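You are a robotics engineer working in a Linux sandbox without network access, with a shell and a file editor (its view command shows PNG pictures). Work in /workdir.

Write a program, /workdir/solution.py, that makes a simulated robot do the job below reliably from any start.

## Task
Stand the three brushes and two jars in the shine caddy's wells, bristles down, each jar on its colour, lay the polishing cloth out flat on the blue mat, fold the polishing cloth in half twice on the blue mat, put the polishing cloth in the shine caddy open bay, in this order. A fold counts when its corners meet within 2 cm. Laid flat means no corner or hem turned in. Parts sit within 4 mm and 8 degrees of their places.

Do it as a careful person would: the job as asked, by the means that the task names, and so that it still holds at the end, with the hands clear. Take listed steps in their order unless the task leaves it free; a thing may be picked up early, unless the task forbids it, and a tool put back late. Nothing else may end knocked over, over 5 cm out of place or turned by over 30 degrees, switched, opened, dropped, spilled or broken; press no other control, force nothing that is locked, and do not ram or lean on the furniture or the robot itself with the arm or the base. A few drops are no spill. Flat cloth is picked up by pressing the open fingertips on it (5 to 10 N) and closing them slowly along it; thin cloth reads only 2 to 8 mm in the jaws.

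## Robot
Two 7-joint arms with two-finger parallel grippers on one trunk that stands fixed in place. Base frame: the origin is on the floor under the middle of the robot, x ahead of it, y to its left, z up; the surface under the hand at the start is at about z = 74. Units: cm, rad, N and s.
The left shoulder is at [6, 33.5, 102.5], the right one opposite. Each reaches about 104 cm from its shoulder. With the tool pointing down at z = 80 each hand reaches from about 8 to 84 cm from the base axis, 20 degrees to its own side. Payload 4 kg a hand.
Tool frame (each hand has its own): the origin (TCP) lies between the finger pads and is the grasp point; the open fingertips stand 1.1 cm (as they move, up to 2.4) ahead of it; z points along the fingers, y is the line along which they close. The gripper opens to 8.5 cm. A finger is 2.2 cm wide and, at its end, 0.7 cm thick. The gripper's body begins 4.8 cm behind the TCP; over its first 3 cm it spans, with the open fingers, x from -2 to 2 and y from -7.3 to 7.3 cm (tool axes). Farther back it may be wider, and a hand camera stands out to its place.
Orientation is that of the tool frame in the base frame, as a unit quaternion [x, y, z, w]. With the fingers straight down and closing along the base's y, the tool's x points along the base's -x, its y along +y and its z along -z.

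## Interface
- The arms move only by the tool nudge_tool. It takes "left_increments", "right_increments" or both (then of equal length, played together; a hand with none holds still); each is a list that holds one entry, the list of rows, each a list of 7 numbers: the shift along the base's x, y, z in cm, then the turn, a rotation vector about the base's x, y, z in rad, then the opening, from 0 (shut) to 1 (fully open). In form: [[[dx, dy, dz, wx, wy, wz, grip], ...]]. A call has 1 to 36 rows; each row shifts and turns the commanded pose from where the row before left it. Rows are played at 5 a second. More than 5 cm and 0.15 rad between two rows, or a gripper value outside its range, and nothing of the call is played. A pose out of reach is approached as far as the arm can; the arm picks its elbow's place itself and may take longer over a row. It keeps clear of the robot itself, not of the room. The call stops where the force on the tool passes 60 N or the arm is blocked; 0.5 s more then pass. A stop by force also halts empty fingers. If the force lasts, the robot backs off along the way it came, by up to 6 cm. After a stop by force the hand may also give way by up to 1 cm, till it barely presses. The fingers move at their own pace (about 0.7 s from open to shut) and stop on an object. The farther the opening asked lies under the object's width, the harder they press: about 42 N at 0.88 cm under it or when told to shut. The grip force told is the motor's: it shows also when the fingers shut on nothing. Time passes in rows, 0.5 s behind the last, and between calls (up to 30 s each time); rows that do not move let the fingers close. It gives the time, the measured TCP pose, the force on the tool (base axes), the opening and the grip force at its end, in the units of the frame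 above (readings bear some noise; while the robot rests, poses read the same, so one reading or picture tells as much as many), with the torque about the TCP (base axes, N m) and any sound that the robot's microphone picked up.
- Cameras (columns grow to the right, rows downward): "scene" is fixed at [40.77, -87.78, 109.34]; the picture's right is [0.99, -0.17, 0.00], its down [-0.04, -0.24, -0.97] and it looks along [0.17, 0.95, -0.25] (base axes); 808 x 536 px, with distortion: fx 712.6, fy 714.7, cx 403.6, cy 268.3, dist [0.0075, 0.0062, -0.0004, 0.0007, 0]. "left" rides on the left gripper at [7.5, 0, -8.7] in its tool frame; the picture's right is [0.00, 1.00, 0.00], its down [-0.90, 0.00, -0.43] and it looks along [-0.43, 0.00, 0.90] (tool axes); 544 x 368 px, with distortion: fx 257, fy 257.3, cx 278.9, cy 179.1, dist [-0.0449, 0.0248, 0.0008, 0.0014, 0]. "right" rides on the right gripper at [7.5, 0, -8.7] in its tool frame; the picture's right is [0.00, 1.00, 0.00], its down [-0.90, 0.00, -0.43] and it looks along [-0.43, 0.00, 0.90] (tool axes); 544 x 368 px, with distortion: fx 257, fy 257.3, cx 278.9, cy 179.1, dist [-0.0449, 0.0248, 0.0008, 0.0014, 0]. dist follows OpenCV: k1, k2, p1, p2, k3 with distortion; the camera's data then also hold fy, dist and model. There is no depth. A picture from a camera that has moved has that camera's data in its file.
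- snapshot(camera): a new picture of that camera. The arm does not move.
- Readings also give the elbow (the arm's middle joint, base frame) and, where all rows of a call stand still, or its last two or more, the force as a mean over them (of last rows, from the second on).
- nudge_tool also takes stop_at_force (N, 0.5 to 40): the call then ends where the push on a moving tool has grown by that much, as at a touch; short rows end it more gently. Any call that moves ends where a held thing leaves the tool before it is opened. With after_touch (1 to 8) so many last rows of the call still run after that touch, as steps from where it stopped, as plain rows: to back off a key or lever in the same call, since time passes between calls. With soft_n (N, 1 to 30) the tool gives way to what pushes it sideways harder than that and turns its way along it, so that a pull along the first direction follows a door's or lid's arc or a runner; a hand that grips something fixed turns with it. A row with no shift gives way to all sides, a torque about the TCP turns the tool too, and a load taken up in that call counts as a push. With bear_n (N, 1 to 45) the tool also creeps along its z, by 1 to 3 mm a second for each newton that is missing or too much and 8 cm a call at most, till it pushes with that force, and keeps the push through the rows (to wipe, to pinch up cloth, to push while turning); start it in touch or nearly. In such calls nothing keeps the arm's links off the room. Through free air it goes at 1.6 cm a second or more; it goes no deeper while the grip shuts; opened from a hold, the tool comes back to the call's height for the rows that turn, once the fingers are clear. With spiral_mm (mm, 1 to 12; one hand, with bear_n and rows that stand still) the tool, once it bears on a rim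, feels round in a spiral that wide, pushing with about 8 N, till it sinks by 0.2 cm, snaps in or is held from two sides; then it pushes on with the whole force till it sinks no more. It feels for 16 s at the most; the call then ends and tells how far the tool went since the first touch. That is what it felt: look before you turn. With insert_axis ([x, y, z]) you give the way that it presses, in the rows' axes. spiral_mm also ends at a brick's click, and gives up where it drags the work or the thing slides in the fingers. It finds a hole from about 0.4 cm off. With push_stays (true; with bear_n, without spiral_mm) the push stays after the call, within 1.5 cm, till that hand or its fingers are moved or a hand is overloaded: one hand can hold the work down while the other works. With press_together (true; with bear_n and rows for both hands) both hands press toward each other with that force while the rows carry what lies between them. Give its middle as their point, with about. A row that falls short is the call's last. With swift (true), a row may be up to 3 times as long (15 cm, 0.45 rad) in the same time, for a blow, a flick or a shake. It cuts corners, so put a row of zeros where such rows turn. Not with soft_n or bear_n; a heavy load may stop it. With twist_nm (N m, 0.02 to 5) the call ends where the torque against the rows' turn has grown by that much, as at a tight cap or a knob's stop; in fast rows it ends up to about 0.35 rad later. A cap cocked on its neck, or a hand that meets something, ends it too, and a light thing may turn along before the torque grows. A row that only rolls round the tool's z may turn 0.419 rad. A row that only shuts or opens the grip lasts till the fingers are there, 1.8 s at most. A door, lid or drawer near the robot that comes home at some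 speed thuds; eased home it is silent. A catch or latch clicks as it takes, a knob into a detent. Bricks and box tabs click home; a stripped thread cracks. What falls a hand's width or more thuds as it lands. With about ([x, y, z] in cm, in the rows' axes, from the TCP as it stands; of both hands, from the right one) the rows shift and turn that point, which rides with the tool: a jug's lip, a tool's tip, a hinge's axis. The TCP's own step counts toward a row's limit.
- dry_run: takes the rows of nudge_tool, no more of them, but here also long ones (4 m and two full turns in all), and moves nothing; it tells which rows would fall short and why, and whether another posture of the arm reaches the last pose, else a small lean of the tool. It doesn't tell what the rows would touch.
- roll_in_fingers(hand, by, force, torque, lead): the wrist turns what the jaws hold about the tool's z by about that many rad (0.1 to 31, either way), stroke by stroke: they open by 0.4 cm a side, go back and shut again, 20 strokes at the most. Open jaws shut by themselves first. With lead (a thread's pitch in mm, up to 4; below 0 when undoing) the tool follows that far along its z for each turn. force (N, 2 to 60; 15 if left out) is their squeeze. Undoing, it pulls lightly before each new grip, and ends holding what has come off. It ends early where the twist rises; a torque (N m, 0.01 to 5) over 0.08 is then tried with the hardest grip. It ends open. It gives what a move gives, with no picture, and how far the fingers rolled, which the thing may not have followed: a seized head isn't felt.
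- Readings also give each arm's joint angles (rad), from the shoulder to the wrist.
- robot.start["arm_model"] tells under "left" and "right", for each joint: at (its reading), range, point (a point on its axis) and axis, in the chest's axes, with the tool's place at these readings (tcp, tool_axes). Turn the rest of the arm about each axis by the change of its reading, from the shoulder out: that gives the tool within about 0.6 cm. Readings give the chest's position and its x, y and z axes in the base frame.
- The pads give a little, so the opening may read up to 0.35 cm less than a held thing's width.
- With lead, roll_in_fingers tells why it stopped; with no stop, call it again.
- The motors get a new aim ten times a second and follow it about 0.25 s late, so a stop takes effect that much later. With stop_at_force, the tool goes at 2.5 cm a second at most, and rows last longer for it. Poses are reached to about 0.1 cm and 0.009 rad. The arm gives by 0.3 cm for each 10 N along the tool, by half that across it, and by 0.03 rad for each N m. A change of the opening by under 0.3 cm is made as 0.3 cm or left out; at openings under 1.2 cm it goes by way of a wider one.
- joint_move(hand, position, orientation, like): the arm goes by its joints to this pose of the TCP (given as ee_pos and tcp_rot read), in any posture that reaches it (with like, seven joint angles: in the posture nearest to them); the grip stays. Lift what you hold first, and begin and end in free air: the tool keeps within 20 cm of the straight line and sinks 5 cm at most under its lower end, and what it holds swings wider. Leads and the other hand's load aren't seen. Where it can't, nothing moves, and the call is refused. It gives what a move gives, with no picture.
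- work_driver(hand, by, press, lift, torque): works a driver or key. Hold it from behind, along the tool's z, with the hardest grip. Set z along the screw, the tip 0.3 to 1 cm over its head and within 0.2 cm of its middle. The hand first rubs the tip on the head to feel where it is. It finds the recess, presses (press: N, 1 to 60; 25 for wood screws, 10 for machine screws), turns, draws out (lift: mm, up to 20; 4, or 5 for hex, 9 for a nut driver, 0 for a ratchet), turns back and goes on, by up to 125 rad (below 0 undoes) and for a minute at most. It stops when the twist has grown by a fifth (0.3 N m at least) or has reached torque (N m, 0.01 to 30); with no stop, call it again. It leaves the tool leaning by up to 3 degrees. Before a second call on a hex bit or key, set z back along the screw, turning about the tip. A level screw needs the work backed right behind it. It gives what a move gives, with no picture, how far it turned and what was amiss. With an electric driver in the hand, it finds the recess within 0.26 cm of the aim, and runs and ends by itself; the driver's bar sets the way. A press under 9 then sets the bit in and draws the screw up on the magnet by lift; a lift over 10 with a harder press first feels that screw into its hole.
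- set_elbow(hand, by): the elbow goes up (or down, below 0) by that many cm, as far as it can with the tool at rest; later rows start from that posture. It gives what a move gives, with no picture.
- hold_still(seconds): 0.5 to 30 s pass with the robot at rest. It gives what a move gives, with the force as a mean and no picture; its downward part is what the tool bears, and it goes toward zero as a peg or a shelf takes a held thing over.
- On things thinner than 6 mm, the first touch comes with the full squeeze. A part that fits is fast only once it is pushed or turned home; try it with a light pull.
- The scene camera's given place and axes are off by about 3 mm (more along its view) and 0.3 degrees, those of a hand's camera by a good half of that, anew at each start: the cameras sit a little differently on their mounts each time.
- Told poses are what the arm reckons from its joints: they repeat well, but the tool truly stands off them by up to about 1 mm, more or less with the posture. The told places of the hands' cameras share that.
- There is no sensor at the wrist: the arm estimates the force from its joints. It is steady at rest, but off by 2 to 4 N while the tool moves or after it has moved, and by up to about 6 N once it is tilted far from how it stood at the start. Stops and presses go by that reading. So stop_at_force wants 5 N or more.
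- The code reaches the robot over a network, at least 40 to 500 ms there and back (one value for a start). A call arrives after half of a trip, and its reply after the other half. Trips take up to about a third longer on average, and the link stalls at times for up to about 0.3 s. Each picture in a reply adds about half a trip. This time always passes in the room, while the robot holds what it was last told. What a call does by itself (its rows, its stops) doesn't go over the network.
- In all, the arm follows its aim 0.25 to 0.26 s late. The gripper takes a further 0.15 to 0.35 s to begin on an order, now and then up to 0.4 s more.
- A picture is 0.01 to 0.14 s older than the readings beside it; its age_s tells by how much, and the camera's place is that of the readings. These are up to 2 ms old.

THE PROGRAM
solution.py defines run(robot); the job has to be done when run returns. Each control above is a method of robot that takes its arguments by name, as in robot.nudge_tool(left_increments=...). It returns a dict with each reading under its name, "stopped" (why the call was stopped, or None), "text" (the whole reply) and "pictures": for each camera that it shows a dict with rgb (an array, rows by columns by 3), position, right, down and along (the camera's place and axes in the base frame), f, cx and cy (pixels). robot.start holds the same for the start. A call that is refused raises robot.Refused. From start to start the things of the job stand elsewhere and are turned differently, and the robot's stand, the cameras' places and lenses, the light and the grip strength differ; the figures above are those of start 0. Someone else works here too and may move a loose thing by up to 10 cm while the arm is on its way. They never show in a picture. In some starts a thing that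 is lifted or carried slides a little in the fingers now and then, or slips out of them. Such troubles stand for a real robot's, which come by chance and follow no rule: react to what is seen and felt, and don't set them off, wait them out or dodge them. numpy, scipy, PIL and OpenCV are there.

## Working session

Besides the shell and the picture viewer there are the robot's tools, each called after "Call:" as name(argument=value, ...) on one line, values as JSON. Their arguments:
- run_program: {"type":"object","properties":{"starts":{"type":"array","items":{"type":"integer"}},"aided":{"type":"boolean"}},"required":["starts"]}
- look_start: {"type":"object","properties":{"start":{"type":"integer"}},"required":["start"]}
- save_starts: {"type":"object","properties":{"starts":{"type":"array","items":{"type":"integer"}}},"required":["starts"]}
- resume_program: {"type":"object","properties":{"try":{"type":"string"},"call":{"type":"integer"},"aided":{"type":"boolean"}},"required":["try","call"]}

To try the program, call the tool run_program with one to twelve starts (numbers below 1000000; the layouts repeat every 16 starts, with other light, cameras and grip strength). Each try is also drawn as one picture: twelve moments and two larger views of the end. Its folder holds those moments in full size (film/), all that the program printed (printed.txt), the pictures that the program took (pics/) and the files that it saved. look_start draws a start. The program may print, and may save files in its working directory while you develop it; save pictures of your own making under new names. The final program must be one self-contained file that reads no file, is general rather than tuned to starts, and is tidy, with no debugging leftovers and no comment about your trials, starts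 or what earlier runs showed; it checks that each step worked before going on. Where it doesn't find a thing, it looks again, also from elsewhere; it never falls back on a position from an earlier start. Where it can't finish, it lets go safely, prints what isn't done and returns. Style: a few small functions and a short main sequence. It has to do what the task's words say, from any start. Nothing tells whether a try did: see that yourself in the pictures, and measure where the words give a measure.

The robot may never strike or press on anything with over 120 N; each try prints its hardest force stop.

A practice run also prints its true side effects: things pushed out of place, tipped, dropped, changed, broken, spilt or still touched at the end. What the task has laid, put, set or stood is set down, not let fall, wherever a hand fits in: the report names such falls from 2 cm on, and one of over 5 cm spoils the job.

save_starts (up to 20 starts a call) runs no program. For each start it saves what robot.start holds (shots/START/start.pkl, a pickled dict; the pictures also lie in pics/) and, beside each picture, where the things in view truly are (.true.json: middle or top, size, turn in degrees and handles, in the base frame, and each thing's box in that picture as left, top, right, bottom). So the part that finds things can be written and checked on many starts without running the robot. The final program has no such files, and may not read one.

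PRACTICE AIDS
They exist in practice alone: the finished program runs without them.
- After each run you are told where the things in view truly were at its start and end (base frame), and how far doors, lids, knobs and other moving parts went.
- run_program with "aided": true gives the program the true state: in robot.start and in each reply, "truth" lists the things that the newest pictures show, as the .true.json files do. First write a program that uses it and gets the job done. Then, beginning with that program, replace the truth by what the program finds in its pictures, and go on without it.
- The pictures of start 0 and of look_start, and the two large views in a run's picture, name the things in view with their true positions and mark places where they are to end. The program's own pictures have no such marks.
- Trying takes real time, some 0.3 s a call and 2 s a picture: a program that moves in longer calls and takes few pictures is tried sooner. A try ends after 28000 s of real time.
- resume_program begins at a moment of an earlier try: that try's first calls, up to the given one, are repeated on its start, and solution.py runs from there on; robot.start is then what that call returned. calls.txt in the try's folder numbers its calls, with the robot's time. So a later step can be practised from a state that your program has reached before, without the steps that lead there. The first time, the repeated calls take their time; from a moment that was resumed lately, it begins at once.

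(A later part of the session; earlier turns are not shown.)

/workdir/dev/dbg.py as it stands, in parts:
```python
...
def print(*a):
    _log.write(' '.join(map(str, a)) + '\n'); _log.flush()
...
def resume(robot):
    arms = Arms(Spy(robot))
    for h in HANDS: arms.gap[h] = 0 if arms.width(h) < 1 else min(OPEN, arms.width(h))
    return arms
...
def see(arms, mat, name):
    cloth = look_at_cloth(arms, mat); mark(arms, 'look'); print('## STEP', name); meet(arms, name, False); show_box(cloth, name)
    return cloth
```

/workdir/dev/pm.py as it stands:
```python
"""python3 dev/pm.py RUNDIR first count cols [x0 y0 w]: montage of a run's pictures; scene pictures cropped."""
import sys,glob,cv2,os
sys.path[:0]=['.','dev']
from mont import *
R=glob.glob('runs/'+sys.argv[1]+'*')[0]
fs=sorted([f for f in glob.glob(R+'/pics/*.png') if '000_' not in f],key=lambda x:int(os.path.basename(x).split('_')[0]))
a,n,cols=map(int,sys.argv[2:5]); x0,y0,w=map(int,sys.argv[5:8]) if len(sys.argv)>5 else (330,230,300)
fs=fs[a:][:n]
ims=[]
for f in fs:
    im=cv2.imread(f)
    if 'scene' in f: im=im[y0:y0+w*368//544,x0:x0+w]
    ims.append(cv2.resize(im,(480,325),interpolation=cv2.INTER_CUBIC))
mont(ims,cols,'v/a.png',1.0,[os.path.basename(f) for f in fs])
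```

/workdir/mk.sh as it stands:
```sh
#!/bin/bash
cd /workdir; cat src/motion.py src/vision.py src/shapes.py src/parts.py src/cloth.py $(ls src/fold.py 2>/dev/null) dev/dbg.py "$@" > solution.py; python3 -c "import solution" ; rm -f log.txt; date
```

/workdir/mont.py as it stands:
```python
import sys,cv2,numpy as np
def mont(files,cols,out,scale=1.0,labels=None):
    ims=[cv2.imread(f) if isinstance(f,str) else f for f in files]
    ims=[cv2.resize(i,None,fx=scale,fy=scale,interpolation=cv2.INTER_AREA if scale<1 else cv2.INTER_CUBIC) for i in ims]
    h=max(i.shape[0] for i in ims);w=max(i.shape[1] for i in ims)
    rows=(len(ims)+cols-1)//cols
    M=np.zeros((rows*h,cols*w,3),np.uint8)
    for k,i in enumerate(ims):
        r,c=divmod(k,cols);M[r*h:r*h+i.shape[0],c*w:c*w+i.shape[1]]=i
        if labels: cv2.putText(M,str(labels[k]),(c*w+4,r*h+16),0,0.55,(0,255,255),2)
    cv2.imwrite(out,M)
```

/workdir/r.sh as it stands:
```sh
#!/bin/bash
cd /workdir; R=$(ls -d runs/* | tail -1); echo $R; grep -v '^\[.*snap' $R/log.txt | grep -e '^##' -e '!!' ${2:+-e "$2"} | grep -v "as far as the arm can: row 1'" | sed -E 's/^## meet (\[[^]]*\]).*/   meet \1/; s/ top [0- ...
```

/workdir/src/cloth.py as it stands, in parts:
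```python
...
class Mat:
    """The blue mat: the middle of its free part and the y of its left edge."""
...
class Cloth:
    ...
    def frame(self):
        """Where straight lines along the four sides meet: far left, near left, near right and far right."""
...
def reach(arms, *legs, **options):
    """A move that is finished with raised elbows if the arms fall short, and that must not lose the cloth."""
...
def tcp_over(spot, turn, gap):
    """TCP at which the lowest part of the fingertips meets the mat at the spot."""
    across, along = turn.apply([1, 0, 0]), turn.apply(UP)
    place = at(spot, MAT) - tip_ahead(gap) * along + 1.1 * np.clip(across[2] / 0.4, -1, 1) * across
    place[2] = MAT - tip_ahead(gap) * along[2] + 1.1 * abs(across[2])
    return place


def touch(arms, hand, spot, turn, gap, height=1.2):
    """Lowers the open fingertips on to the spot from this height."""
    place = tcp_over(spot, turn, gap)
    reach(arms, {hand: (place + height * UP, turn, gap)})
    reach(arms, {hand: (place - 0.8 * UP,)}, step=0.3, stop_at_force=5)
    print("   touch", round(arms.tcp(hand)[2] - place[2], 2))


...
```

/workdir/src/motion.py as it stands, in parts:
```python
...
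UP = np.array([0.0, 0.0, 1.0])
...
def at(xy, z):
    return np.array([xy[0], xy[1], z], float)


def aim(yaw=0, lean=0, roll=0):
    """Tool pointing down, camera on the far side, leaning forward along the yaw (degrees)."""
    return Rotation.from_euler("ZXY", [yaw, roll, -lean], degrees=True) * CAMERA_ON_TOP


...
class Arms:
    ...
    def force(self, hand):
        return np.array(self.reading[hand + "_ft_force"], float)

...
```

View /workdir/v/a.png

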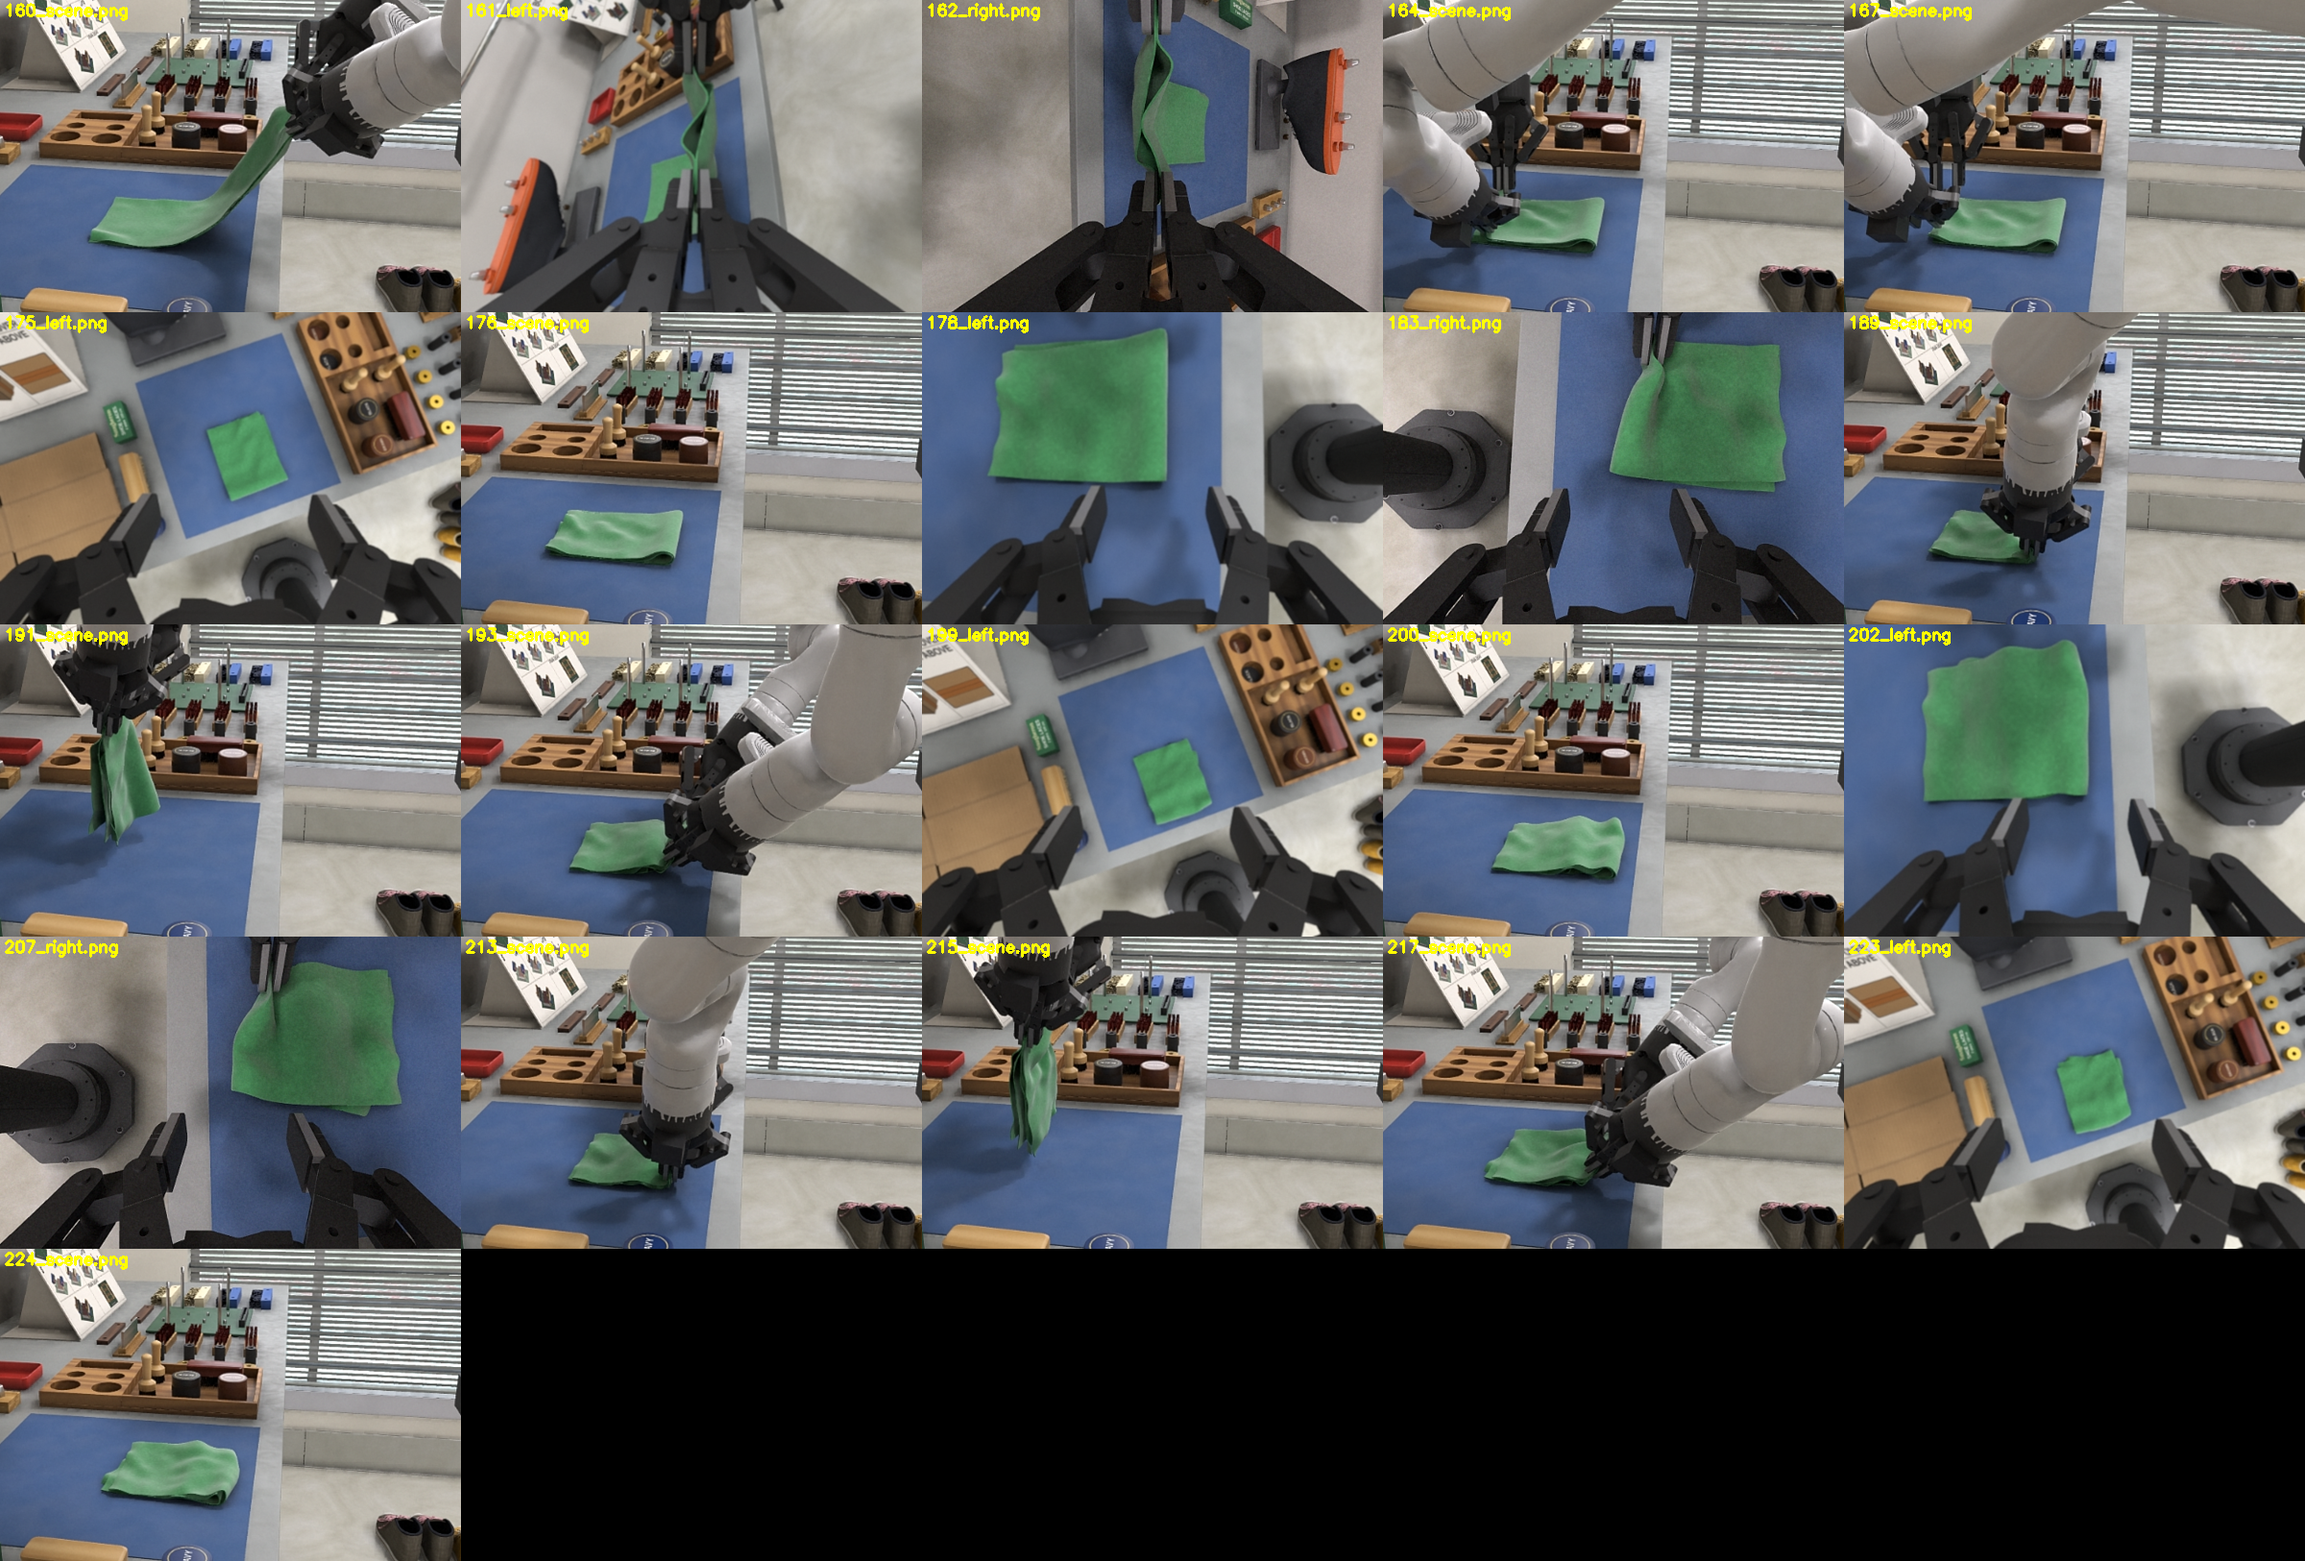

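```bash
cd /workdir; sed -n '124,150p' runs/072_start11/calls.txt | cut -c1-100; grep -v snap runs/072_start11/log.txt | cut -c1-330 | sed -n 1,12p
```

```text
124 218.9 s snapshot
125 220.1 s nudge_tool
126 223.4 s nudge_tool
127 223.4 s snapshot
128 223.6 s snapshot
129 223.6 s snapshot
130 229.6 s nudge_tool
131 229.7 s snapshot
132 231.4 s nudge_tool
133 232.7 s nudge_tool
134 232.8 s snapshot
135 234.4 s nudge_tool
136 236.0 s nudge_tool
137 247.9 s joint_move
138 257.1 s joint_move
139 258.6 s nudge_tool
140 260.8 s nudge_tool
141 260.8 s snapshot
142 261.0 s snapshot
143 263.7 s nudge_tool
144 263.8 s snapshot
145 265.1 s nudge_tool
146 267.8 s nudge_tool
147 270.2 s nudge_tool
148 270.9 s nudge_tool
149 271.0 s snapshot
150 272.3 s nudge_tool
[1] t=223.4/11 l p=[46.93, 8.4, 90.86] a=[-90, 48, 40] f=[0.0, 0.8, 0.6] gap=0.24 e=[30, 42, 136] q=[-0.4, 0.7, -0.5, 2.4, 0.9, -0.7, 0.9] r p=[46.85, -3.53, 91.38] a=[90, 22, -40] f=[0.8, -0.5, -0.3] gap=0.2 e=[19, -25, 142] q=[0.5, 0.4, -0.2, 2.3, 2.7, 0.4, -1.7]
## meet half 21=0.1 30=0.4 [[72.5, 8.5, 74.2], [47.0, 7.6, 90.8], [47.1, 7.7, 90.8], [72.3, 8.3, 74.5]] open 0.39
[5] t=229.6/33 l p=[70.59, 9.1, 77.68] a=[-90, 48, -5] f=[0.3, -0.4, 0.5] gap=0.24 e=[46, 34, 115] q=[-0.0, 1.3, -0.1, 0.9, 2.3, -1.2, -1.2] r p=[71.07, -2.83, 78.4] a=[90, 22, 5] f=[-0.1, -1.1, 1.0] gap=0.2 e=[44, -22, 116] q=[0.3, 1.2, 0.1, 0.6, 2.6, -1.3, -1.7]
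## meet down 10=4.1 20=3.8 21=0.3 30=0.2 31=3.9 32=3.6 [[72.5, 8.5, 74.2], [70.6, 8.3, 77.8], [70.7, 8.4, 77.5], [72.5, 8.4, 74.4]] open 0.25
[7] t=231.4/38 l p=[70.59, 9.11, 77.69] a=[-90, 48, -5] f=[0.3, -0.3, 0.4] gap=2.04 e=[46, 34, 115] q=[-0.0, 1.3, -0.1, 0.9, 2.3, -1.2, -1.2] r p=[71.06, -2.82, 78.39] a=[90, 22, 5] f=[0.1, -0.8, 0.5] gap=2.0 e=[44, -22, 116] q=[0.3, 1.2, 0.1, 0.6, 2.6, -1.3, -1.7]
[8] t=232.7/40 l p=[73.23, 9.13, 78.11] a=[-90, 48, -5] f=[0.7, 1.1, -0.4] gap=2.04 e=[47, 34, 113] q=[-0.0, 1.3, -0.1, 0.7, 2.3, -1.3, -1.3] r p=[73.56, -2.84, 78.73] a=[90, 22, 5] f=[-1.5, -0.7, 0.2] gap=2.0 e=[46, -22, 111] q=[0.3, 1.4, 0.1, 0.3, 2.6, -1.5, -1.8]
## meet open 10=1.5 20=1.4 21=0.3 30=0.2 31=1.4 32=1.3 [[72.5, 8.5, 74.2], [72.8, 8.9, 75.6], [73.0, 8.9, 75.4], [72.4, 8.4, 74.4]] open 0.26
[10] t=234.4/42 l p=[71.87, 14.11, 89.72] a=[-90, 48, 10] f=[1.0, 1.6, -0.9] gap=2.04 e=[41, 38, 125] q=[-0.1, 1.0, -0.1, 1.1, 2.3, -1.1, -1.0] r p=[72.01, -7.82, 90.38] a=[90, 22, -10] f=[0.0, -0.9, -0.7] gap=2.0 e=[38, -25, 129] q=[0.3, 0.9, 0.1, 1.0, 2.6, -1.0, -1.5]
[11] t=236.0/43 l p=[71.87, 26.22, 101.94] a=[-90, 48, 10] f=[0.8, -0.3, -0.7] gap=2.04 e=[38, 43, 128] q=[-0.3, 0.9, -0.1, 0.8, 2.4, -1.5, -1.2] r p=[71.96, -19.73, 102.0] a=[90, 22, -10] f=[0.6, -0.4, 0.5] gap=2.0 e=[36, -31, 132] q=[0.1, 0.8, 0.1, 0.9, 2.7, -1.4, -1.5]
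## untwist left [-0.298, 0.923, -0.113, 0.834, 2.375, -1.494, -1.164]
[12] t=247.9/49
## untwist right [0.072, 0.78, 0.119, 0.859, 2.662, -1.356, -1.464]
```

```bash
cd /workdir; cat > dev/e34.py <<'EOF'
EDGE = 48.7
MAT_ = Mat([70.8, 3.0], 21.0)
def drag(arms, hand, start, shift, press, gap=8.0, lean=5):
    turn = aim(0, lean)
    reach(arms, {hand: (tcp_over(start, turn, gap) + 5 * UP, turn, gap)})
    touch(arms, hand, start, turn, gap, 2.5)
    reach(arms, {hand: (arms.place[hand] - press * UP,)}, rest=1)
    print('## force', arms.force(hand))
    if np.any(shift):
        reach(arms, {hand: (arms.place[hand] + at(shift, 0),)}, step=0.6, rest=1)
        print('## force', arms.force(hand))
    reach(arms, {hand: (arms.place[hand] + at([0, 0], 6),)})
def run(robot):
    arms = resume(robot)
    mat = MAT_
    arms.camera_shift = {'left': 0.08, 'right': 0.02}
    cloth = see(arms, mat, 'f2')
    for inset, press in ((2.5, 0.3), (2.5, 0.0), (1.3, 0.5)):
        f = cloth.frame()
        drag(arms, 'left', (f[1] + f[2]) / 2 + [inset, 0], [-2.5, 0], press)
        cloth = see(arms, mat, 'dragged')
    f = cloth.frame()
    drag(arms, 'left', (f[0] + f[3]) / 2 + [-1.6, 1.5], [0, 0], 0.1)
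    cloth = see(arms, mat, 'patted')
EOF
./mk.sh dev/e34.py
```

```text
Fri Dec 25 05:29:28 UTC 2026
```

Call:
resume_program(try="072_start11", call=142, aided=true)

```text
start 11: the program ran to its end; ended at 308 s after 43 calls; force stops 0; side effects: none; picture: runs/073_start11/film.png
truly, at the start (base frame, cm): black cream jar middle [65.2, -23.6, 76.9], turned 0.0 degrees; brown cream jar middle [57.4, -23.6, 76.9], turned 0.0 degrees; dauber brush middle [71.8, -23.3, 78.7], turned -90.0 degrees; dauber brush middle [71.8, -31.3, 78.7], turned -90.0 degrees; shine brush middle [61.2, -31.3, 76.8], turned 0.0 degrees; polishing cloth middle [78.1, -6.7, 76.0], its own corners [[73.6, 1.4, 74.2], [69.3, -7.6, 74.5], [84.9, -9.7, 74.2], [84.1, 0.9, 74.3]], 24% lying open; blue mat top [70.8, 3.0, 74.1], turned -90.0 degrees; shine caddy open bay top [64.3, -27.3, 74.8], turned 0.0 degrees; navy cream jar middle [57.3, 26.3, 76.1], turned -90.0 degrees; thumb nut middle [55.8, -41.2, 74.7], turned -90.0 degrees; suede brush middle [68.3, 26.3, 76.0], turned -2.0 degrees; spacer middle [55.8, -46.8, 75.7], turned -90.0 degrees; thumb nut middle [62.0, -41.2, 74.7], turned -90.0 degrees; spacer middle [62.0, -46.8, 75.7], turned -90.0 degrees; sole brush middle [56.3, -56.5, 76.0], turned -88.0 degrees; thumb nut middle [68.2, -41.2, 74.7], turned -90.0 degrees
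truly, at the end (base frame, cm): black cream jar middle [65.2, -23.6, 76.9], turned 0.0 degrees; brown cream jar middle [57.4, -23.6, 76.9], turned 0.0 degrees; dauber brush middle [71.8, -23.3, 78.7], turned -90.0 degrees; dauber brush middle [71.8, -31.3, 78.7], turned -90.0 degrees; shine brush middle [61.2, -31.3, 76.8], turned 0.0 degrees; polishing cloth middle [58.5, 3.1, 74.5], its own corners [[66.5, 9.0, 74.2], [65.9, 9.0, 75.4], [66.6, 9.0, 75.1], [66.5, 8.9, 74.4]], 26% lying open; blue mat top [70.8, 3.0, 74.1], turned -90.0 degrees; shine caddy open bay top [64.3, -27.3, 74.8], turned 0.0 degrees; thumb nut middle [55.8, -41.2, 74.7], turned -90.0 degrees; thumb nut middle [62.0, -41.2, 74.7], turned -90.0 degrees; spacer middle [55.8, -46.8, 75.7], turned -90.0 degrees; spacer middle [62.0, -46.8, 75.7], turned -90.0 degrees; thumb nut middle [68.2, -41.2, 74.7], turned -90.0 degrees; shine caddy middle [71.0, -27.3, 75.4], turned 0.0 degrees; spacer middle [68.2, -46.8, 75.7], turned -90.0 degrees; navy cream jar middle [57.3, 26.3, 76.1], turned -90.0 degrees
truly, parts that move: brown carton back top flap turns from 90 (shut) to 0 (open) degrees: 0 at the start, 0 to 0 on the way, 0 at the end
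```

```bash
cd /workdir; ./r.sh 40 touch | grep -v -e look -e STEP; python3 dev/pm.py 073 -10 10 4 300 230 400
```

```text
runs/073_start11
## meet f2 10=1.5 20=1.4 21=0.3 30=0.2 31=1.4 32=1.3 [[72.5, 8.5, 74.2], [72.8, 8.9, 75.6], [73.0, 8.9, 75.4], [72.4, 8.4, 74.4]] open 0.26
## box f2 [65.2  2.6] [16.3 13.1 16.1 13.1] [0.2 0.4 0.1 0.7] [13.3 16.5] 212
   touch 0.46
## force [0.8 0.3 2.2]
## force [3.5 0.  3.1]
## meet dragged 10=1.4 20=1.1 21=0.6 30=0.2 31=1.3 32=1.0 [[70.6, 8.8, 74.2], [70.5, 9.1, 75.6], [71.0, 9.1, 75.2], [70.5, 8.7, 74.4]] open 0.26
## box dragged [62.9  2.8] [16.8 12.9 16.3 13. ] [0.3 0.4 0.1 0.4] [13.1 16.8] 214
   touch 0.48
## force [ 2.9 -0.3  2.7]
## force [2.6 0.3 1.7]
## meet dragged 10=1.4 20=1.1 21=0.6 30=0.2 31=1.3 32=0.9 [[68.4, 8.6, 74.2], [68.2, 8.9, 75.6], [68.7, 8.8, 75.2], [68.4, 8.5, 74.4]] open 0.26
## box dragged [60.5  2.7] [16.9 12.8 16.3 12.9] [0.3 0.3 0.1 0.3] [13.1 16.8] 214
   touch 0.68
## force [-0.5  0.   5.9]
## force [4.1 0.  1.7]
## meet dragged 10=1.5 20=1.1 21=0.8 30=0.2 31=1.3 32=0.9 [[66.5, 9.0, 74.2], [65.9, 9.0, 75.6], [66.6, 9.0, 75.3], [66.5, 8.9, 74.4]] open 0.26
## box dragged [58.6  2.9] [16.6 12.8 16.1 12.8] [0.4 0.4 0.2 0.2] [13.1 16.7] 209
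   touch 0.51
## force [1.3 0.6 2.1]
## meet patted 10=1.3 20=0.9 21=0.8 30=0.2 31=1.2 32=0.7 [[66.5, 9.0, 74.2], [65.9, 9.0, 75.4], [66.6, 9.0, 75.1], [66.5, 8.9, 74.4]] open 0.26
## box patted [58.6  3. ] [16.6 12.8 16.1 12.8] [0.4 0.4 0.2 0.2] [13.1 16.7] 210
```

View /workdir/v/a.png

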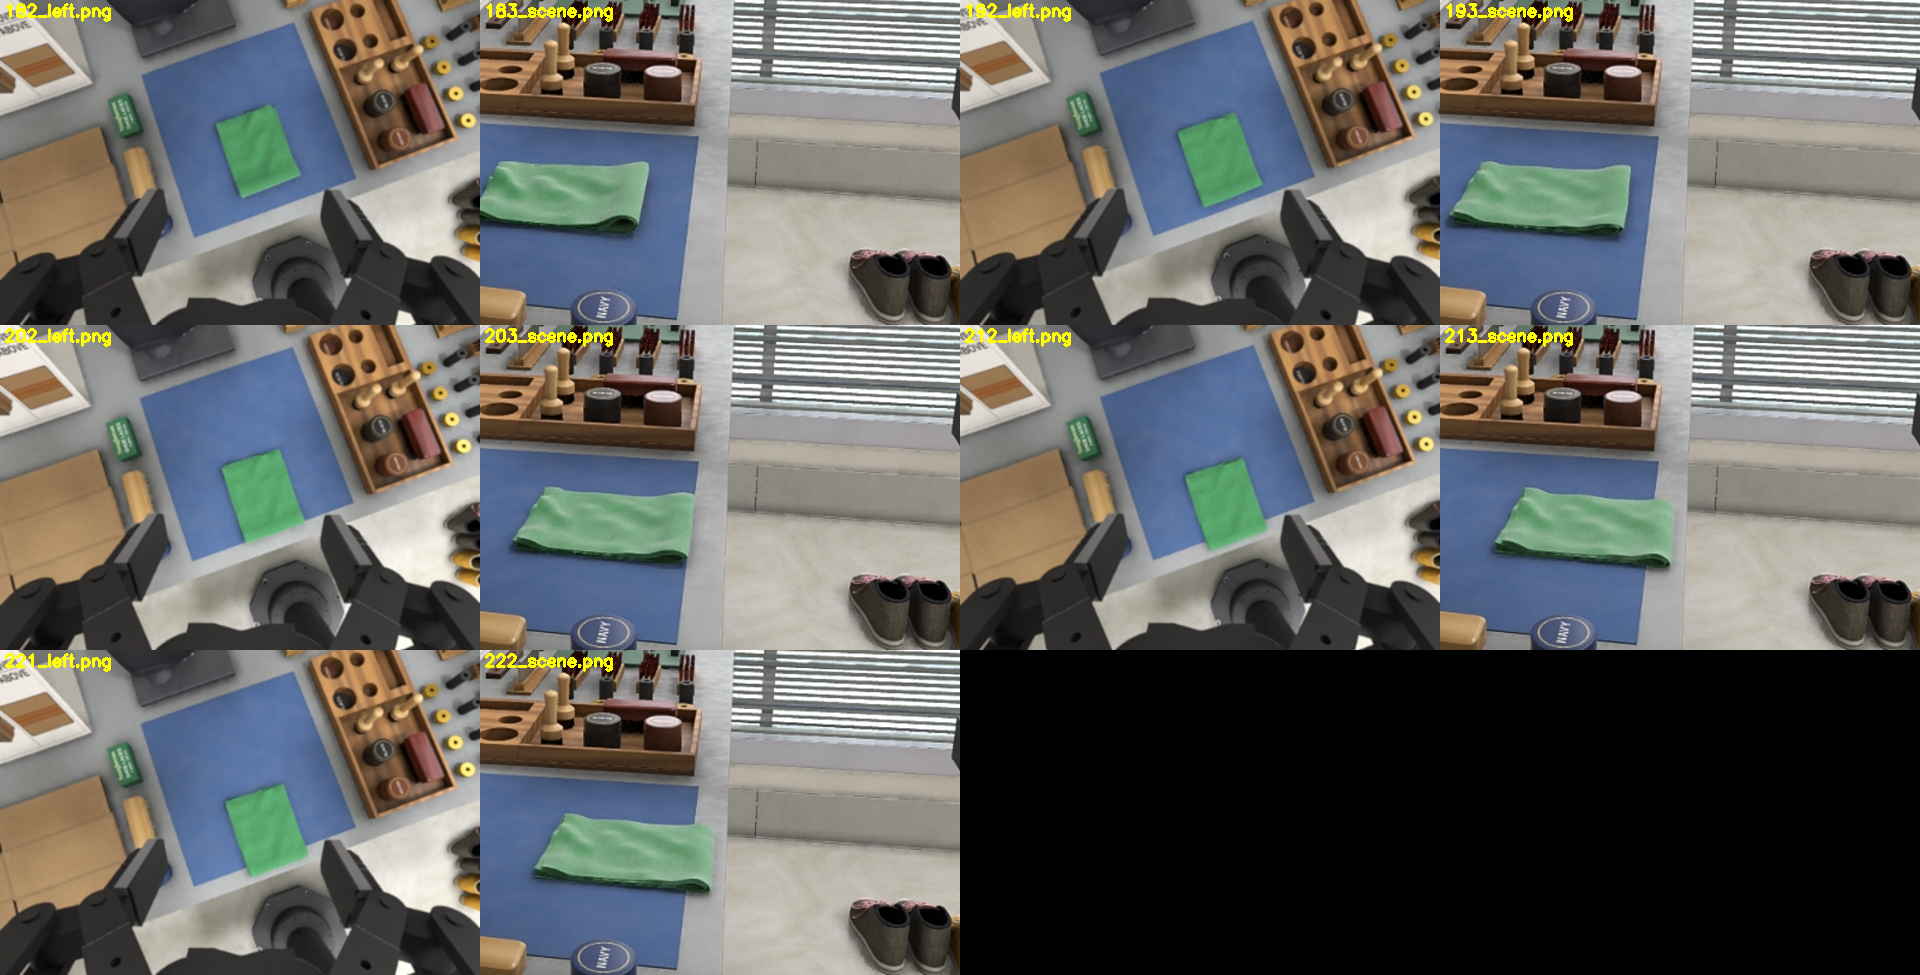

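```bash
cd /workdir; cat src/shapes.py src/parts.py
```

```text
# ---------------------------------------------------------------- finding rigid things by their edges
# A pose is (x, y, z of the foot, yaw). An edge point is (u, v, normal u, normal v, lowest and highest height);
# its normal points to the side where the thing's tint is weaker.

def circle(u, v, radius, low, high, sign=1):
    return [[*([u, v] + radius * heading(a)), *(sign * heading(a)), low, high] for a in range(0, 360, 12)]


def oblong(u, v, long, wide, low, high, sign=1):
    across, along = (np.linspace(0.6 - size / 2, size / 2 - 0.6, 6 + int(1.5 * size)) for size in (wide, long))
    return ([[u + s * long / 2, v + t, s * sign, 0, low, high] for s in (1, -1) for t in across]
            + [[u + t, v + s * wide / 2, 0, s * sign, low, high] for s in (1, -1) for t in along])


def leaning(profile, tilt):
    """Edges, seen from above, of a round thing given as (height, radius) that leans along u; and its middle's height."""
    heights = np.linspace(profile[0][0], profile[-1][0], 60)
    rings = [[[*(np.interp(h, *np.transpose(profile)) * heading(a)), h - heights.mean()] for a in range(0, 360, 6)] for h in heights]
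    points = Rotation.from_euler("y", tilt, degrees=True).apply(np.vstack(rings))
    middle, cells = -points[:, 2].min(), np.round(points[:, :2] / 0.05).astype(np.int32) + 120
    mask = np.zeros((240, 240), np.uint8)
    for ring in cells.reshape(60, -1, 2):
        cv2.fillConvexPoly(mask, ring, 1)
    mask = cv2.morphologyEx(mask, cv2.MORPH_CLOSE, disc(3))
    rim = (cv2.findContours(mask, cv2.RETR_EXTERNAL, cv2.CHAIN_APPROX_NONE)[0][0][:, 0] - 120) * 0.05
    edges = []
    for spot, step in zip(rim[::6], (np.roll(rim, -4, 0) - np.roll(rim, 4, 0))[::6]):
        away = np.linalg.norm(points[:, :2] - spot, axis=1)
        near = points[away < away.min() + 0.04, 2] + middle
        edges.append([*spot, *unit([-step[1], step[0]]), near.min(), near.max()])
    return edges, middle


def axes_of(pose):
    return np.array([heading(pose[3]), heading(pose[3] + 90)])


def spot_on(pose, u, v):
    return pose[:2] + np.array([u, v]) @ axes_of(pose)


class Shape:
    """The edges of a thing, and the mix of colour channels in which they show."""

    def __init__(self, tint, edges, contrast, cell, yaws=(0,)):
        self.tint, self.edges = np.array(tint, np.float32), np.array(edges)
        self.contrast, self.cell, self.yaws = contrast, cell, yaws

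    def shade(self, rgb):
        return np.log(rgb.astype(np.float32) + 12) @ self.tint

    def slopes(self, plan):
        """How the tint falls off across a map, with weak edges damped and strong ones levelled."""
        down, across = np.gradient(-cv2.GaussianBlur(self.shade(plan.rgb), (0, 0), 1.0))
        return np.array([across, down]) / (np.hypot(across, down) + self.contrast / 6)

    def search(self, picture, foot, low, high, count=1):
        """The likeliest poses of the thing, standing on the level foot between the corners low and high."""
        heights = np.round(self.edges[:, 4:].sum(1) / self.cell / 10) * self.cell * 5
        plans = {height: Plan(picture, foot + height, low, high, self.cell) for height in set(heights)}
        slopes = {height: self.slopes(plan) for height, plan in plans.items()}
        half = int(np.linalg.norm(self.edges[:, :2], axis=1).max() / self.cell) + 1
        scores = []
        for yaw in self.yaws:
            scores.append(0)
            for height, slope in slopes.items():
                edges, axes = self.edges[heights == height], axes_of([0, 0, 0, yaw])
                column, row = np.round(edges[:, :2] @ axes / self.cell).astype(int).T + half
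                for layer, weights in zip(slope, (edges[:, 2:4] @ axes).T):
                    kernel = np.zeros((2 * half + 1, 2 * half + 1), np.float32)
                    np.add.at(kernel, (row, column), weights)
                    scores[-1] += cv2.filter2D(layer, -1, kernel, borderType=cv2.BORDER_CONSTANT)
        best, turn, xy = np.max(scores, 0), np.argmax(scores, 0), plans[heights[0]].xy
        poses = []
        for _ in range(count):
            cell = np.unravel_index(np.argmax(best), best.shape)
            poses.append(np.array([*xy[cell], foot, self.yaws[turn[cell]]]))
            best[np.linalg.norm(xy - xy[cell], axis=2) < 2] = -np.inf
        return poses

    def fit(self, picture, pose, reach=0.5, level=False):
        """The pose that best explains the edges near a guess, and the share of the edge points that agree."""
        pose = np.array(pose, float)
        for span in (reach, 0.6 * reach, 0.2, 0.15, 0.15):
            arm, normal = self.edges[:, :2] @ axes_of(pose), self.edges[:, 2:4] @ axes_of(pose)
            outward = np.sum((pose[:2] + arm - picture["position"][:2]) * normal, axis=1)
            z = pose[2] + np.where(outward < 0, self.edges[:, 4], self.edges[:, 5])
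            steps = np.arange(-span - 0.1, span + 0.101, 0.02)
            xy = (pose[:2] + arm)[:, None] + steps[:, None] * normal[:, None]
            shade = cv2.GaussianBlur(self.shade(sample(picture, np.dstack([xy, 0 * xy[..., 0] + z[:, None]]))), (9, 1), 2)
            drop = shade[:, :-10] - shade[:, 10:]
            offset, weight = steps[5 + np.argmax(drop, 1)], np.clip(drop.max(1) / self.contrast, 0, 1)
            rates = np.column_stack([normal, outward / (picture["position"][2] - z) * (not level), np.radians(
                arm[:, 0] * normal[:, 1] - arm[:, 1] * normal[:, 0]) * (len(self.yaws) > 1)])
            change = least_squares(lambda d: np.r_[weight * (rates @ d - offset), 0.1 * d], np.zeros(4),
                                   loss="cauchy", f_scale=span / 4).x
            pose += change
        return pose, np.mean((weight > 0.5) & (np.abs(rates @ change - offset) < 0.09))

    def find(self, picture, feet, middle, count=1, half=(27, 20)):
        """Fitted poses with their agreement, the best first and no two at one place."""
        low, high = np.subtract(middle[:2], half), np.add(middle[:2], half)
        fits = [self.fit(picture, pose, 3 * self.cell) for foot in feet for pose in self.search(picture, foot, low, high, count)]
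        found = []
        for pose, agreement in sorted(fits, key=lambda fit: -fit[1]):
            if all(np.linalg.norm(pose[:2] - other[:2]) > 2.5 for other, _ in found):
                found.append((pose, agreement))
        return found


JAR_WELLS, DAUBER_WELLS, BRUSH_SLOT = [(7.4, 5.6), (14.6, 5.6)], [(14.6, -0.2), (7.4, -0.2)], (11.0, -6.0)
BAY_MIDDLE, BAY_LONG, BAY_WIDE = -6.65, 21.3, 16.8
CADDY_HEIGHT, CADDY_FLOOR = 2.8, 0.8

CADDY = Shape([1, 0, -0.6], oblong(0, 0, 36, 18.2, 2.8, 2.8) + oblong(*BRUSH_SLOT, 10.2, 3.8, 2.8, 2.8, -1)
              + sum((circle(*well, 2.5, 2.8, 2.8, -1) for well in JAR_WELLS), [])
              + sum((circle(*well, 1.6, 2.8, 2.8, -1) for well in DAUBER_WELLS), []), 0.1, 0.3, range(-90, 91, 2))
JAR = Shape([0, 1, 0], circle(0, 0, 1.93, 4.2, 4.2) + circle(0, 0, 1.68, 4.2, 4.2, -1), 0.08, 0.08)
DAUBER = Shape([0, 1, 0], circle(0, 0, 1.5, 1.5, 2.6) + circle(0, 0, 0.87, 7.0, 7.0), 0.1, 0.1)
BRUSH = Shape([1, -2, 1], oblong(0, 0, 10, 3.6, 2.2, 3.5), 0.15, 0.2, range(-90, 90, 4))


def tipped_shapes(tint, profile, tilts, contrast):
    """(shape, tilt, height of the middle) of a round thing at each of the tilts."""
    outlines = [leaning(profile, tilt) for tilt in tilts]
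    return [(Shape(tint, edges, contrast, 0.2, range(-180, 180, 12) if tilt % 180 else (0,)), tilt, middle)
            for tilt, (edges, middle) in zip(tilts, outlines)]


TIPPED_JARS = tipped_shapes([0, 0, -1], [(0, 2.4), (4.2, 2.4)], (40, 90, 180), 0.3)
TIPPED_DAUBERS = tipped_shapes([0, 1, 0], [(1.45, 1.5), (2.7, 1.5), (3.3, 0.75), (6.4, 0.78), (7.1, 0.87), (7.6, 0.7), (7.8, 0.3)],
                               (25, 50, 75, 98), 0.1)


# ---------------------------------------------------------------- standing the parts in the caddy

Part = namedtuple("Part", "name shape tipped height discs radius width grip sure")
JAR_PART = Part("jar", JAR, TIPPED_JARS, 4.2, [0], 2.4, 4.8, 4.6, 0.7)
BRUSH_PART = Part("shine brush", BRUSH, [], 4.0, [-3.4, 0, 3.4], 2.0, 3.6, 4.6, 0.55)
DAUBER_PART = Part("dauber brush", DAUBER, TIPPED_DAUBERS, 7.8, [0], 1.5, 1.75, 7.2, 0.58)
GRIP_LEAN = 35
HOVER = TABLE + 12.5


def look_down(arms, spot, z, yaw=0, lean=25, gap=OPEN):
    """A picture by the right hand from straight above the spot."""
    turn = aim(yaw, lean)
    arms.move({"right": (at(arms.place["right"], max(arms.place["right"][2], HOVER)),)},
              {"right": (at(spot[:2] - turn.apply(CAMERA)[:2], z), turn, gap)}, rest=1)
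    return arms.look("right")


def view_caddy(arms, near=None):
    """The caddy's pose and a picture from above it."""
    for spot in [near] * (near is not None) + list(np.array([(69.0, -22), (66, -36), (66, -6)])):
        picture = look_down(arms, spot, TABLE + 24)
        caddy, agreement = CADDY.find(picture, [TABLE], spot, half=(30, 30))[0]
        if np.linalg.norm(caddy[:2] - spot[:2]) > 4 and agreement > 0.3:
            picture = look_down(arms, caddy, TABLE + 24)
            caddy, agreement = CADDY.fit(picture, caddy, 0.8)
        print("## caddy", caddy, round(agreement, 2))
        if agreement > 0.35:
            return caddy, picture
    raise Failed("the caddy was not found")


def views_around(arms, caddy, picture):
    """The picture in hand, then pictures from other places around the caddy."""
    yield picture
    for shift in ((6, 10), (6, -10), (-12, 8), (-12, -8)):
        yield look_down(arms, caddy[:2] + shift, TABLE + 24)


def redness(picture, spot, z):
    colours = sample(picture, [[at(spot[:2] + 1.3 * heading(a), z) for a in range(0, 360, 10)]])[0] + 4.0
    return np.percentile(colours[:, 0] / colours[:, 2], 70)


def place_of(caddy, well):
    """The pose of a part that stands in the well."""
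    return np.array([*spot_on(caddy, *well), caddy[2] + CADDY_FLOOR, caddy[3]])


def apart(pose, others, distance):
    return all(np.linalg.norm(pose[:2] - other[:2]) > distance for other in others)


def upright_parts(picture, caddy, part, seated):
    """Poses of the parts of one kind that stand upright outside the wells given as seated."""
    found = part.shape.find(picture, caddy[2] + np.array([0.5, CADDY_HEIGHT]), caddy, 4)
    print("##  ", part.name, [(pose.round(1).tolist(), round(agreement, 2)) for pose, agreement in found[:3]])
    return [pose for pose, agreement in found
            if agreement > part.sure and apart(pose, [place_of(caddy, well) for well in seated], 2.0)]


def is_seated(picture, caddy, part, well):
    pose, agreement = part.shape.fit(picture, place_of(caddy, well), 0.3, level=True)
    print("## seated?", part.name, pose - place_of(caddy, well), round(agreement, 2))
    return agreement > 0.75 * part.sure and np.linalg.norm(pose[:2] - spot_on(caddy, *well)) < 0.35


def grip_part(arms, part, place, turn, gap):
    """Comes down on the place with open fingers and shuts them."""
    arms.move({"right": (at(place, max(HOVER, place[2] + 3)), turn, gap)})
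    if not arms.move({"right": (place,)}, step=0.6, stop_at_force=6) and arms.tcp("right")[2] > place[2] + 0.8:
        raise Failed(f"the fingers met something on their way to the {part.name}")
    arms.move({"right": (None, None, 0)}, rest=1)
    print("## width", arms.width("right"))
    if arms.width("right") < part.width - 0.7:
        raise Failed(f"the {part.name} was missed")


def take_part(arms, part, pose, yaw):
    """Looks at an upright part from close by and grips it."""
    gap = part.width + 1.8
    pose, agreement = part.shape.fit(look_down(arms, pose, HOVER, yaw, GRIP_LEAN, gap + 1), pose, 0.8)
    print("## close", pose, round(agreement, 2), true_pose(arms, pose))
    if agreement < 0.7 * part.sure:
        raise Failed(f"the {part.name} has been moved")
    grip_part(arms, part, pose[:3] + part.grip * UP, aim(pose[3] if part is BRUSH_PART else yaw, GRIP_LEAN), gap)


def bring(arms, part, *legs, **options):
    """A move after which the right hand must still hold the part."""
    arms.move(*({"right": leg} for leg in legs), **options)
    if arms.width("right") < 0.3 * part.width or "left the tool" in arms.reading["text"]:
        raise Failed(f"the {part.name} slipped out of the fingers")


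def carry_level(part, pose, caddy, well, others):
    """The lowest level for the part's foot at which it clears the caddy and the other parts on its way."""
    corner = spot_on(caddy, 1, well[1])
    way = np.vstack([np.linspace(pose[:2], corner, 20), np.linspace(corner, spot_on(caddy, *well), 10)])
    way = np.vstack([way + u * heading(caddy[3]) for u in part.discs])
    tops = [place[2] + other.height + 0.8 for other, place in others for u in other.discs
            if np.linalg.norm(way - spot_on(place, u, 0), axis=1).min() < part.radius + other.radius + 0.7]
    return max([caddy[2] + CADDY_HEIGHT + 1.4, pose[2] + 1.5] + tops)


def sight_well(arms, part, caddy, well, z):
    """Holds the part short of its well; the poses of the caddy and of the part as one picture shows them."""
    for _ in range(3):
        bring(arms, part, (at(spot_on(caddy, 1, well[1]), z), aim(caddy[3], GRIP_LEAN)), ease=True, rest=1, step=3)
        picture = arms.look("right")
        seen, agreement = CADDY.fit(picture, caddy, 0.6)
        if agreement > 0.3:
            break
        caddy = CADDY.find(picture, [TABLE], caddy, half=(30, 30))[0][0]
    else:
        raise Failed("the wells are not in sight")
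    held, part_seen = np.array([*arms.tcp("right") - part.grip * UP, caddy[3]]), 0
    if part is not DAUBER_PART:
        held, part_seen = part.shape.fit(picture, held, 0.6)
    print("## held", held, round(part_seen, 2), true_pose(arms, held), "caddy", round(agreement, 2), true_pose(arms, seen, 1))
    return seen, held


def seat_part(arms, part, caddy, well, level):
    """Carries the held part over its well, lines it up by sight and lowers it in; True if it went in."""
    z = level + part.grip
    bring(arms, part, (at(arms.place["right"], z),), ease=True, step=1.5)
    caddy, held = sight_well(arms, part, caddy, well, z)
    goal = place_of(caddy, well)[:3] + arms.place["right"] - held[:3]
    turn = aim(angles(arms.turn["right"])[0] + (caddy[3] - held[3]) * (part is BRUSH_PART), GRIP_LEAN)
    bring(arms, part, (at(goal, z), turn), (goal + 3.2 * UP,), ease=True, step=3)
    bring(arms, part, (goal - 0.5 * UP,), step=0.25, stop_at_force=6)
    print("## lowered", arms.tcp("right") - goal, arms.force("right"))
    if arms.tcp("right")[2] > goal[2] + 1.3:
        bring(arms, part, (), rest=1, bear_n=8, spiral_mm=4, insert_axis=[0, 0, -1])
        print("## spiral", arms.tcp("right") - goal, arms.force("right"))
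    return arms.tcp("right")[2] < goal[2] + 1.3


def set_in_bay(arms, part, caddy, others, turn):
    """Lowers the held part on to the freest spot of the bay."""
    def room(spot):
        return min([9] + [np.linalg.norm(spot_on(caddy, *spot) - spot_on(pose, u, 0)) for other, pose in others for u in other.discs])
    spot = spot_on(caddy, *max([(u, v) for u in (-10.5, -7, -3.5) for v in (0, -3.5, 3.5)], key=room))
    bring(arms, part, (at(arms.place["right"], HOVER + 1),), (at(spot, HOVER + 1), turn), ease=True, step=3)
    bring(arms, part, (at(spot, caddy[2] + CADDY_FLOOR + 0.5),), step=0.4, stop_at_force=5)


def release_part(arms):
    if arms.gap["right"] == 0:
        arms.move({"right": (None, None, min(arms.width("right") + 1.3, OPEN))}, rest=1)
    arms.move({"right": (at(arms.place["right"], max(arms.place["right"][2], HOVER)),)}, step=2)


def find_tipped(picture, caddy, part, middle, half, taken):
    """(agreement, pose, tilt, height of the middle) of what looks most like a part that has tipped over."""
    wells = [place_of(caddy, well) for well in JAR_WELLS]
    return max([(0, None, 0, 0)] + [(agreement, pose, tilt, height) for shape, tilt, height in part.tipped
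                for pose, agreement in shape.find(picture, [caddy[2] + CADDY_FLOOR], middle, 4, half)
                if apart(pose, taken, 3) and apart(pose, wells, 1.5)], key=lambda found: found[0])


def stand_up(arms, part, caddy, pose, others):
    """Grips a tipped part across its axis, turns it upright as far as the arm allows and sets it in the bay."""
    agreement, pose, tilt, height = find_tipped(look_down(arms, pose, HOVER + 3), caddy, part, pose, (9, 9), [p for _, p in others])
    print("## tipped", agreement, pose, tilt, height, truth(arms, part.name))
    if agreement < 0.5:
        raise Failed(f"the {part.name} is not to be made out")
    yaw = wrap(pose[3], 180)
    by = min(tilt, 98) * (1 if abs(wrap(pose[3])) <= 90 or part is JAR_PART and tilt >= 90 else -1)
    lean = np.clip(20 - by / 2, -22, 60)
    place = at(pose, max(pose[2] + height, caddy[2] + CADDY_FLOOR + 2.3))
    if not reaches("right", at(place, HOVER), aim(yaw, lean)):
        lean, by = GRIP_LEAN, 0
    grip_part(arms, part, place, aim(yaw, lean), part.width + 2.2)
    set_in_bay(arms, part, caddy, others, aim(0, lean + by))


def next_step(arms, caddy, picture, jobs, seated):
    """Seats the first part that stands ready, else stands one up that has tipped over."""
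    todo = [(part, well) for part, well in jobs if well not in seated]
    for picture in views_around(arms, caddy, picture):
        loose = [(part, pose) for part in {part.name: part for part, _ in todo}.values()
                 for pose in upright_parts(picture, caddy, part, seated)]
        others = loose + [(part, place_of(caddy, well)) for part, well in jobs if well in seated]
        for part, well in todo:
            poses = [pose for kind, pose in loose if kind is part and (part is not JAR_PART or
                     (redness(picture, pose, pose[2] + part.height) > 1.3) == (well == jobs[-2][1]))]
            if poses:
                pose = min(poses, key=lambda pose: pose[1])
                others = [other for other in others if other[1] is not pose]
                level = max(carry_level(part, pose, caddy, well, others), (caddy[2] + 7) * (len(loose) < len(todo)))
                take_part(arms, part, pose, caddy[3])
                if seat_part(arms, part, caddy, well, level):
                    return seated.append(well)
                return set_in_bay(arms, part, caddy, others, arms.turn["right"])
        for part, _ in todo:
            agreement, pose = find_tipped(picture, caddy, part, caddy, (27, 20), [pose for _, pose in others])[:2]
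            if agreement > 0.55:
                return stand_up(arms, part, caddy, pose, others)
    raise Failed(f"the {todo[0][0].name} was not found")


def stand_parts(arms):
    """Stands the brushes and jars in their wells, in an order that leaves room for the fingers."""
    caddy, _ = view_caddy(arms)
    caddy, picture = view_caddy(arms, caddy)
    black, brown = sorted(JAR_WELLS, key=lambda well: redness(picture, place_of(caddy, well), caddy[2] + CADDY_FLOOR))
    jobs = [(DAUBER_PART, DAUBER_WELLS[0]), (BRUSH_PART, BRUSH_SLOT), (DAUBER_PART, DAUBER_WELLS[1]),
            (JAR_PART, brown), (JAR_PART, black)]
    seated = []
    for _ in range(20):
        try:
            next_step(arms, caddy, picture, jobs, seated)
        except Failed as trouble:
            print("## trouble", trouble)
        release_part(arms)
        if len(seated) == len(jobs):
            picture = look_down(arms, spot_on(caddy, 9, 0), TABLE + 20)
            caddy = CADDY.fit(picture, caddy, 0.6)[0]
            seated = [well for part, well in jobs if is_seated(picture, caddy, part, well)]
            if len(seated) == len(jobs):
                return caddy
        caddy, picture = view_caddy(arms, caddy)
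    raise Failed("not all parts stand in their wells")
```

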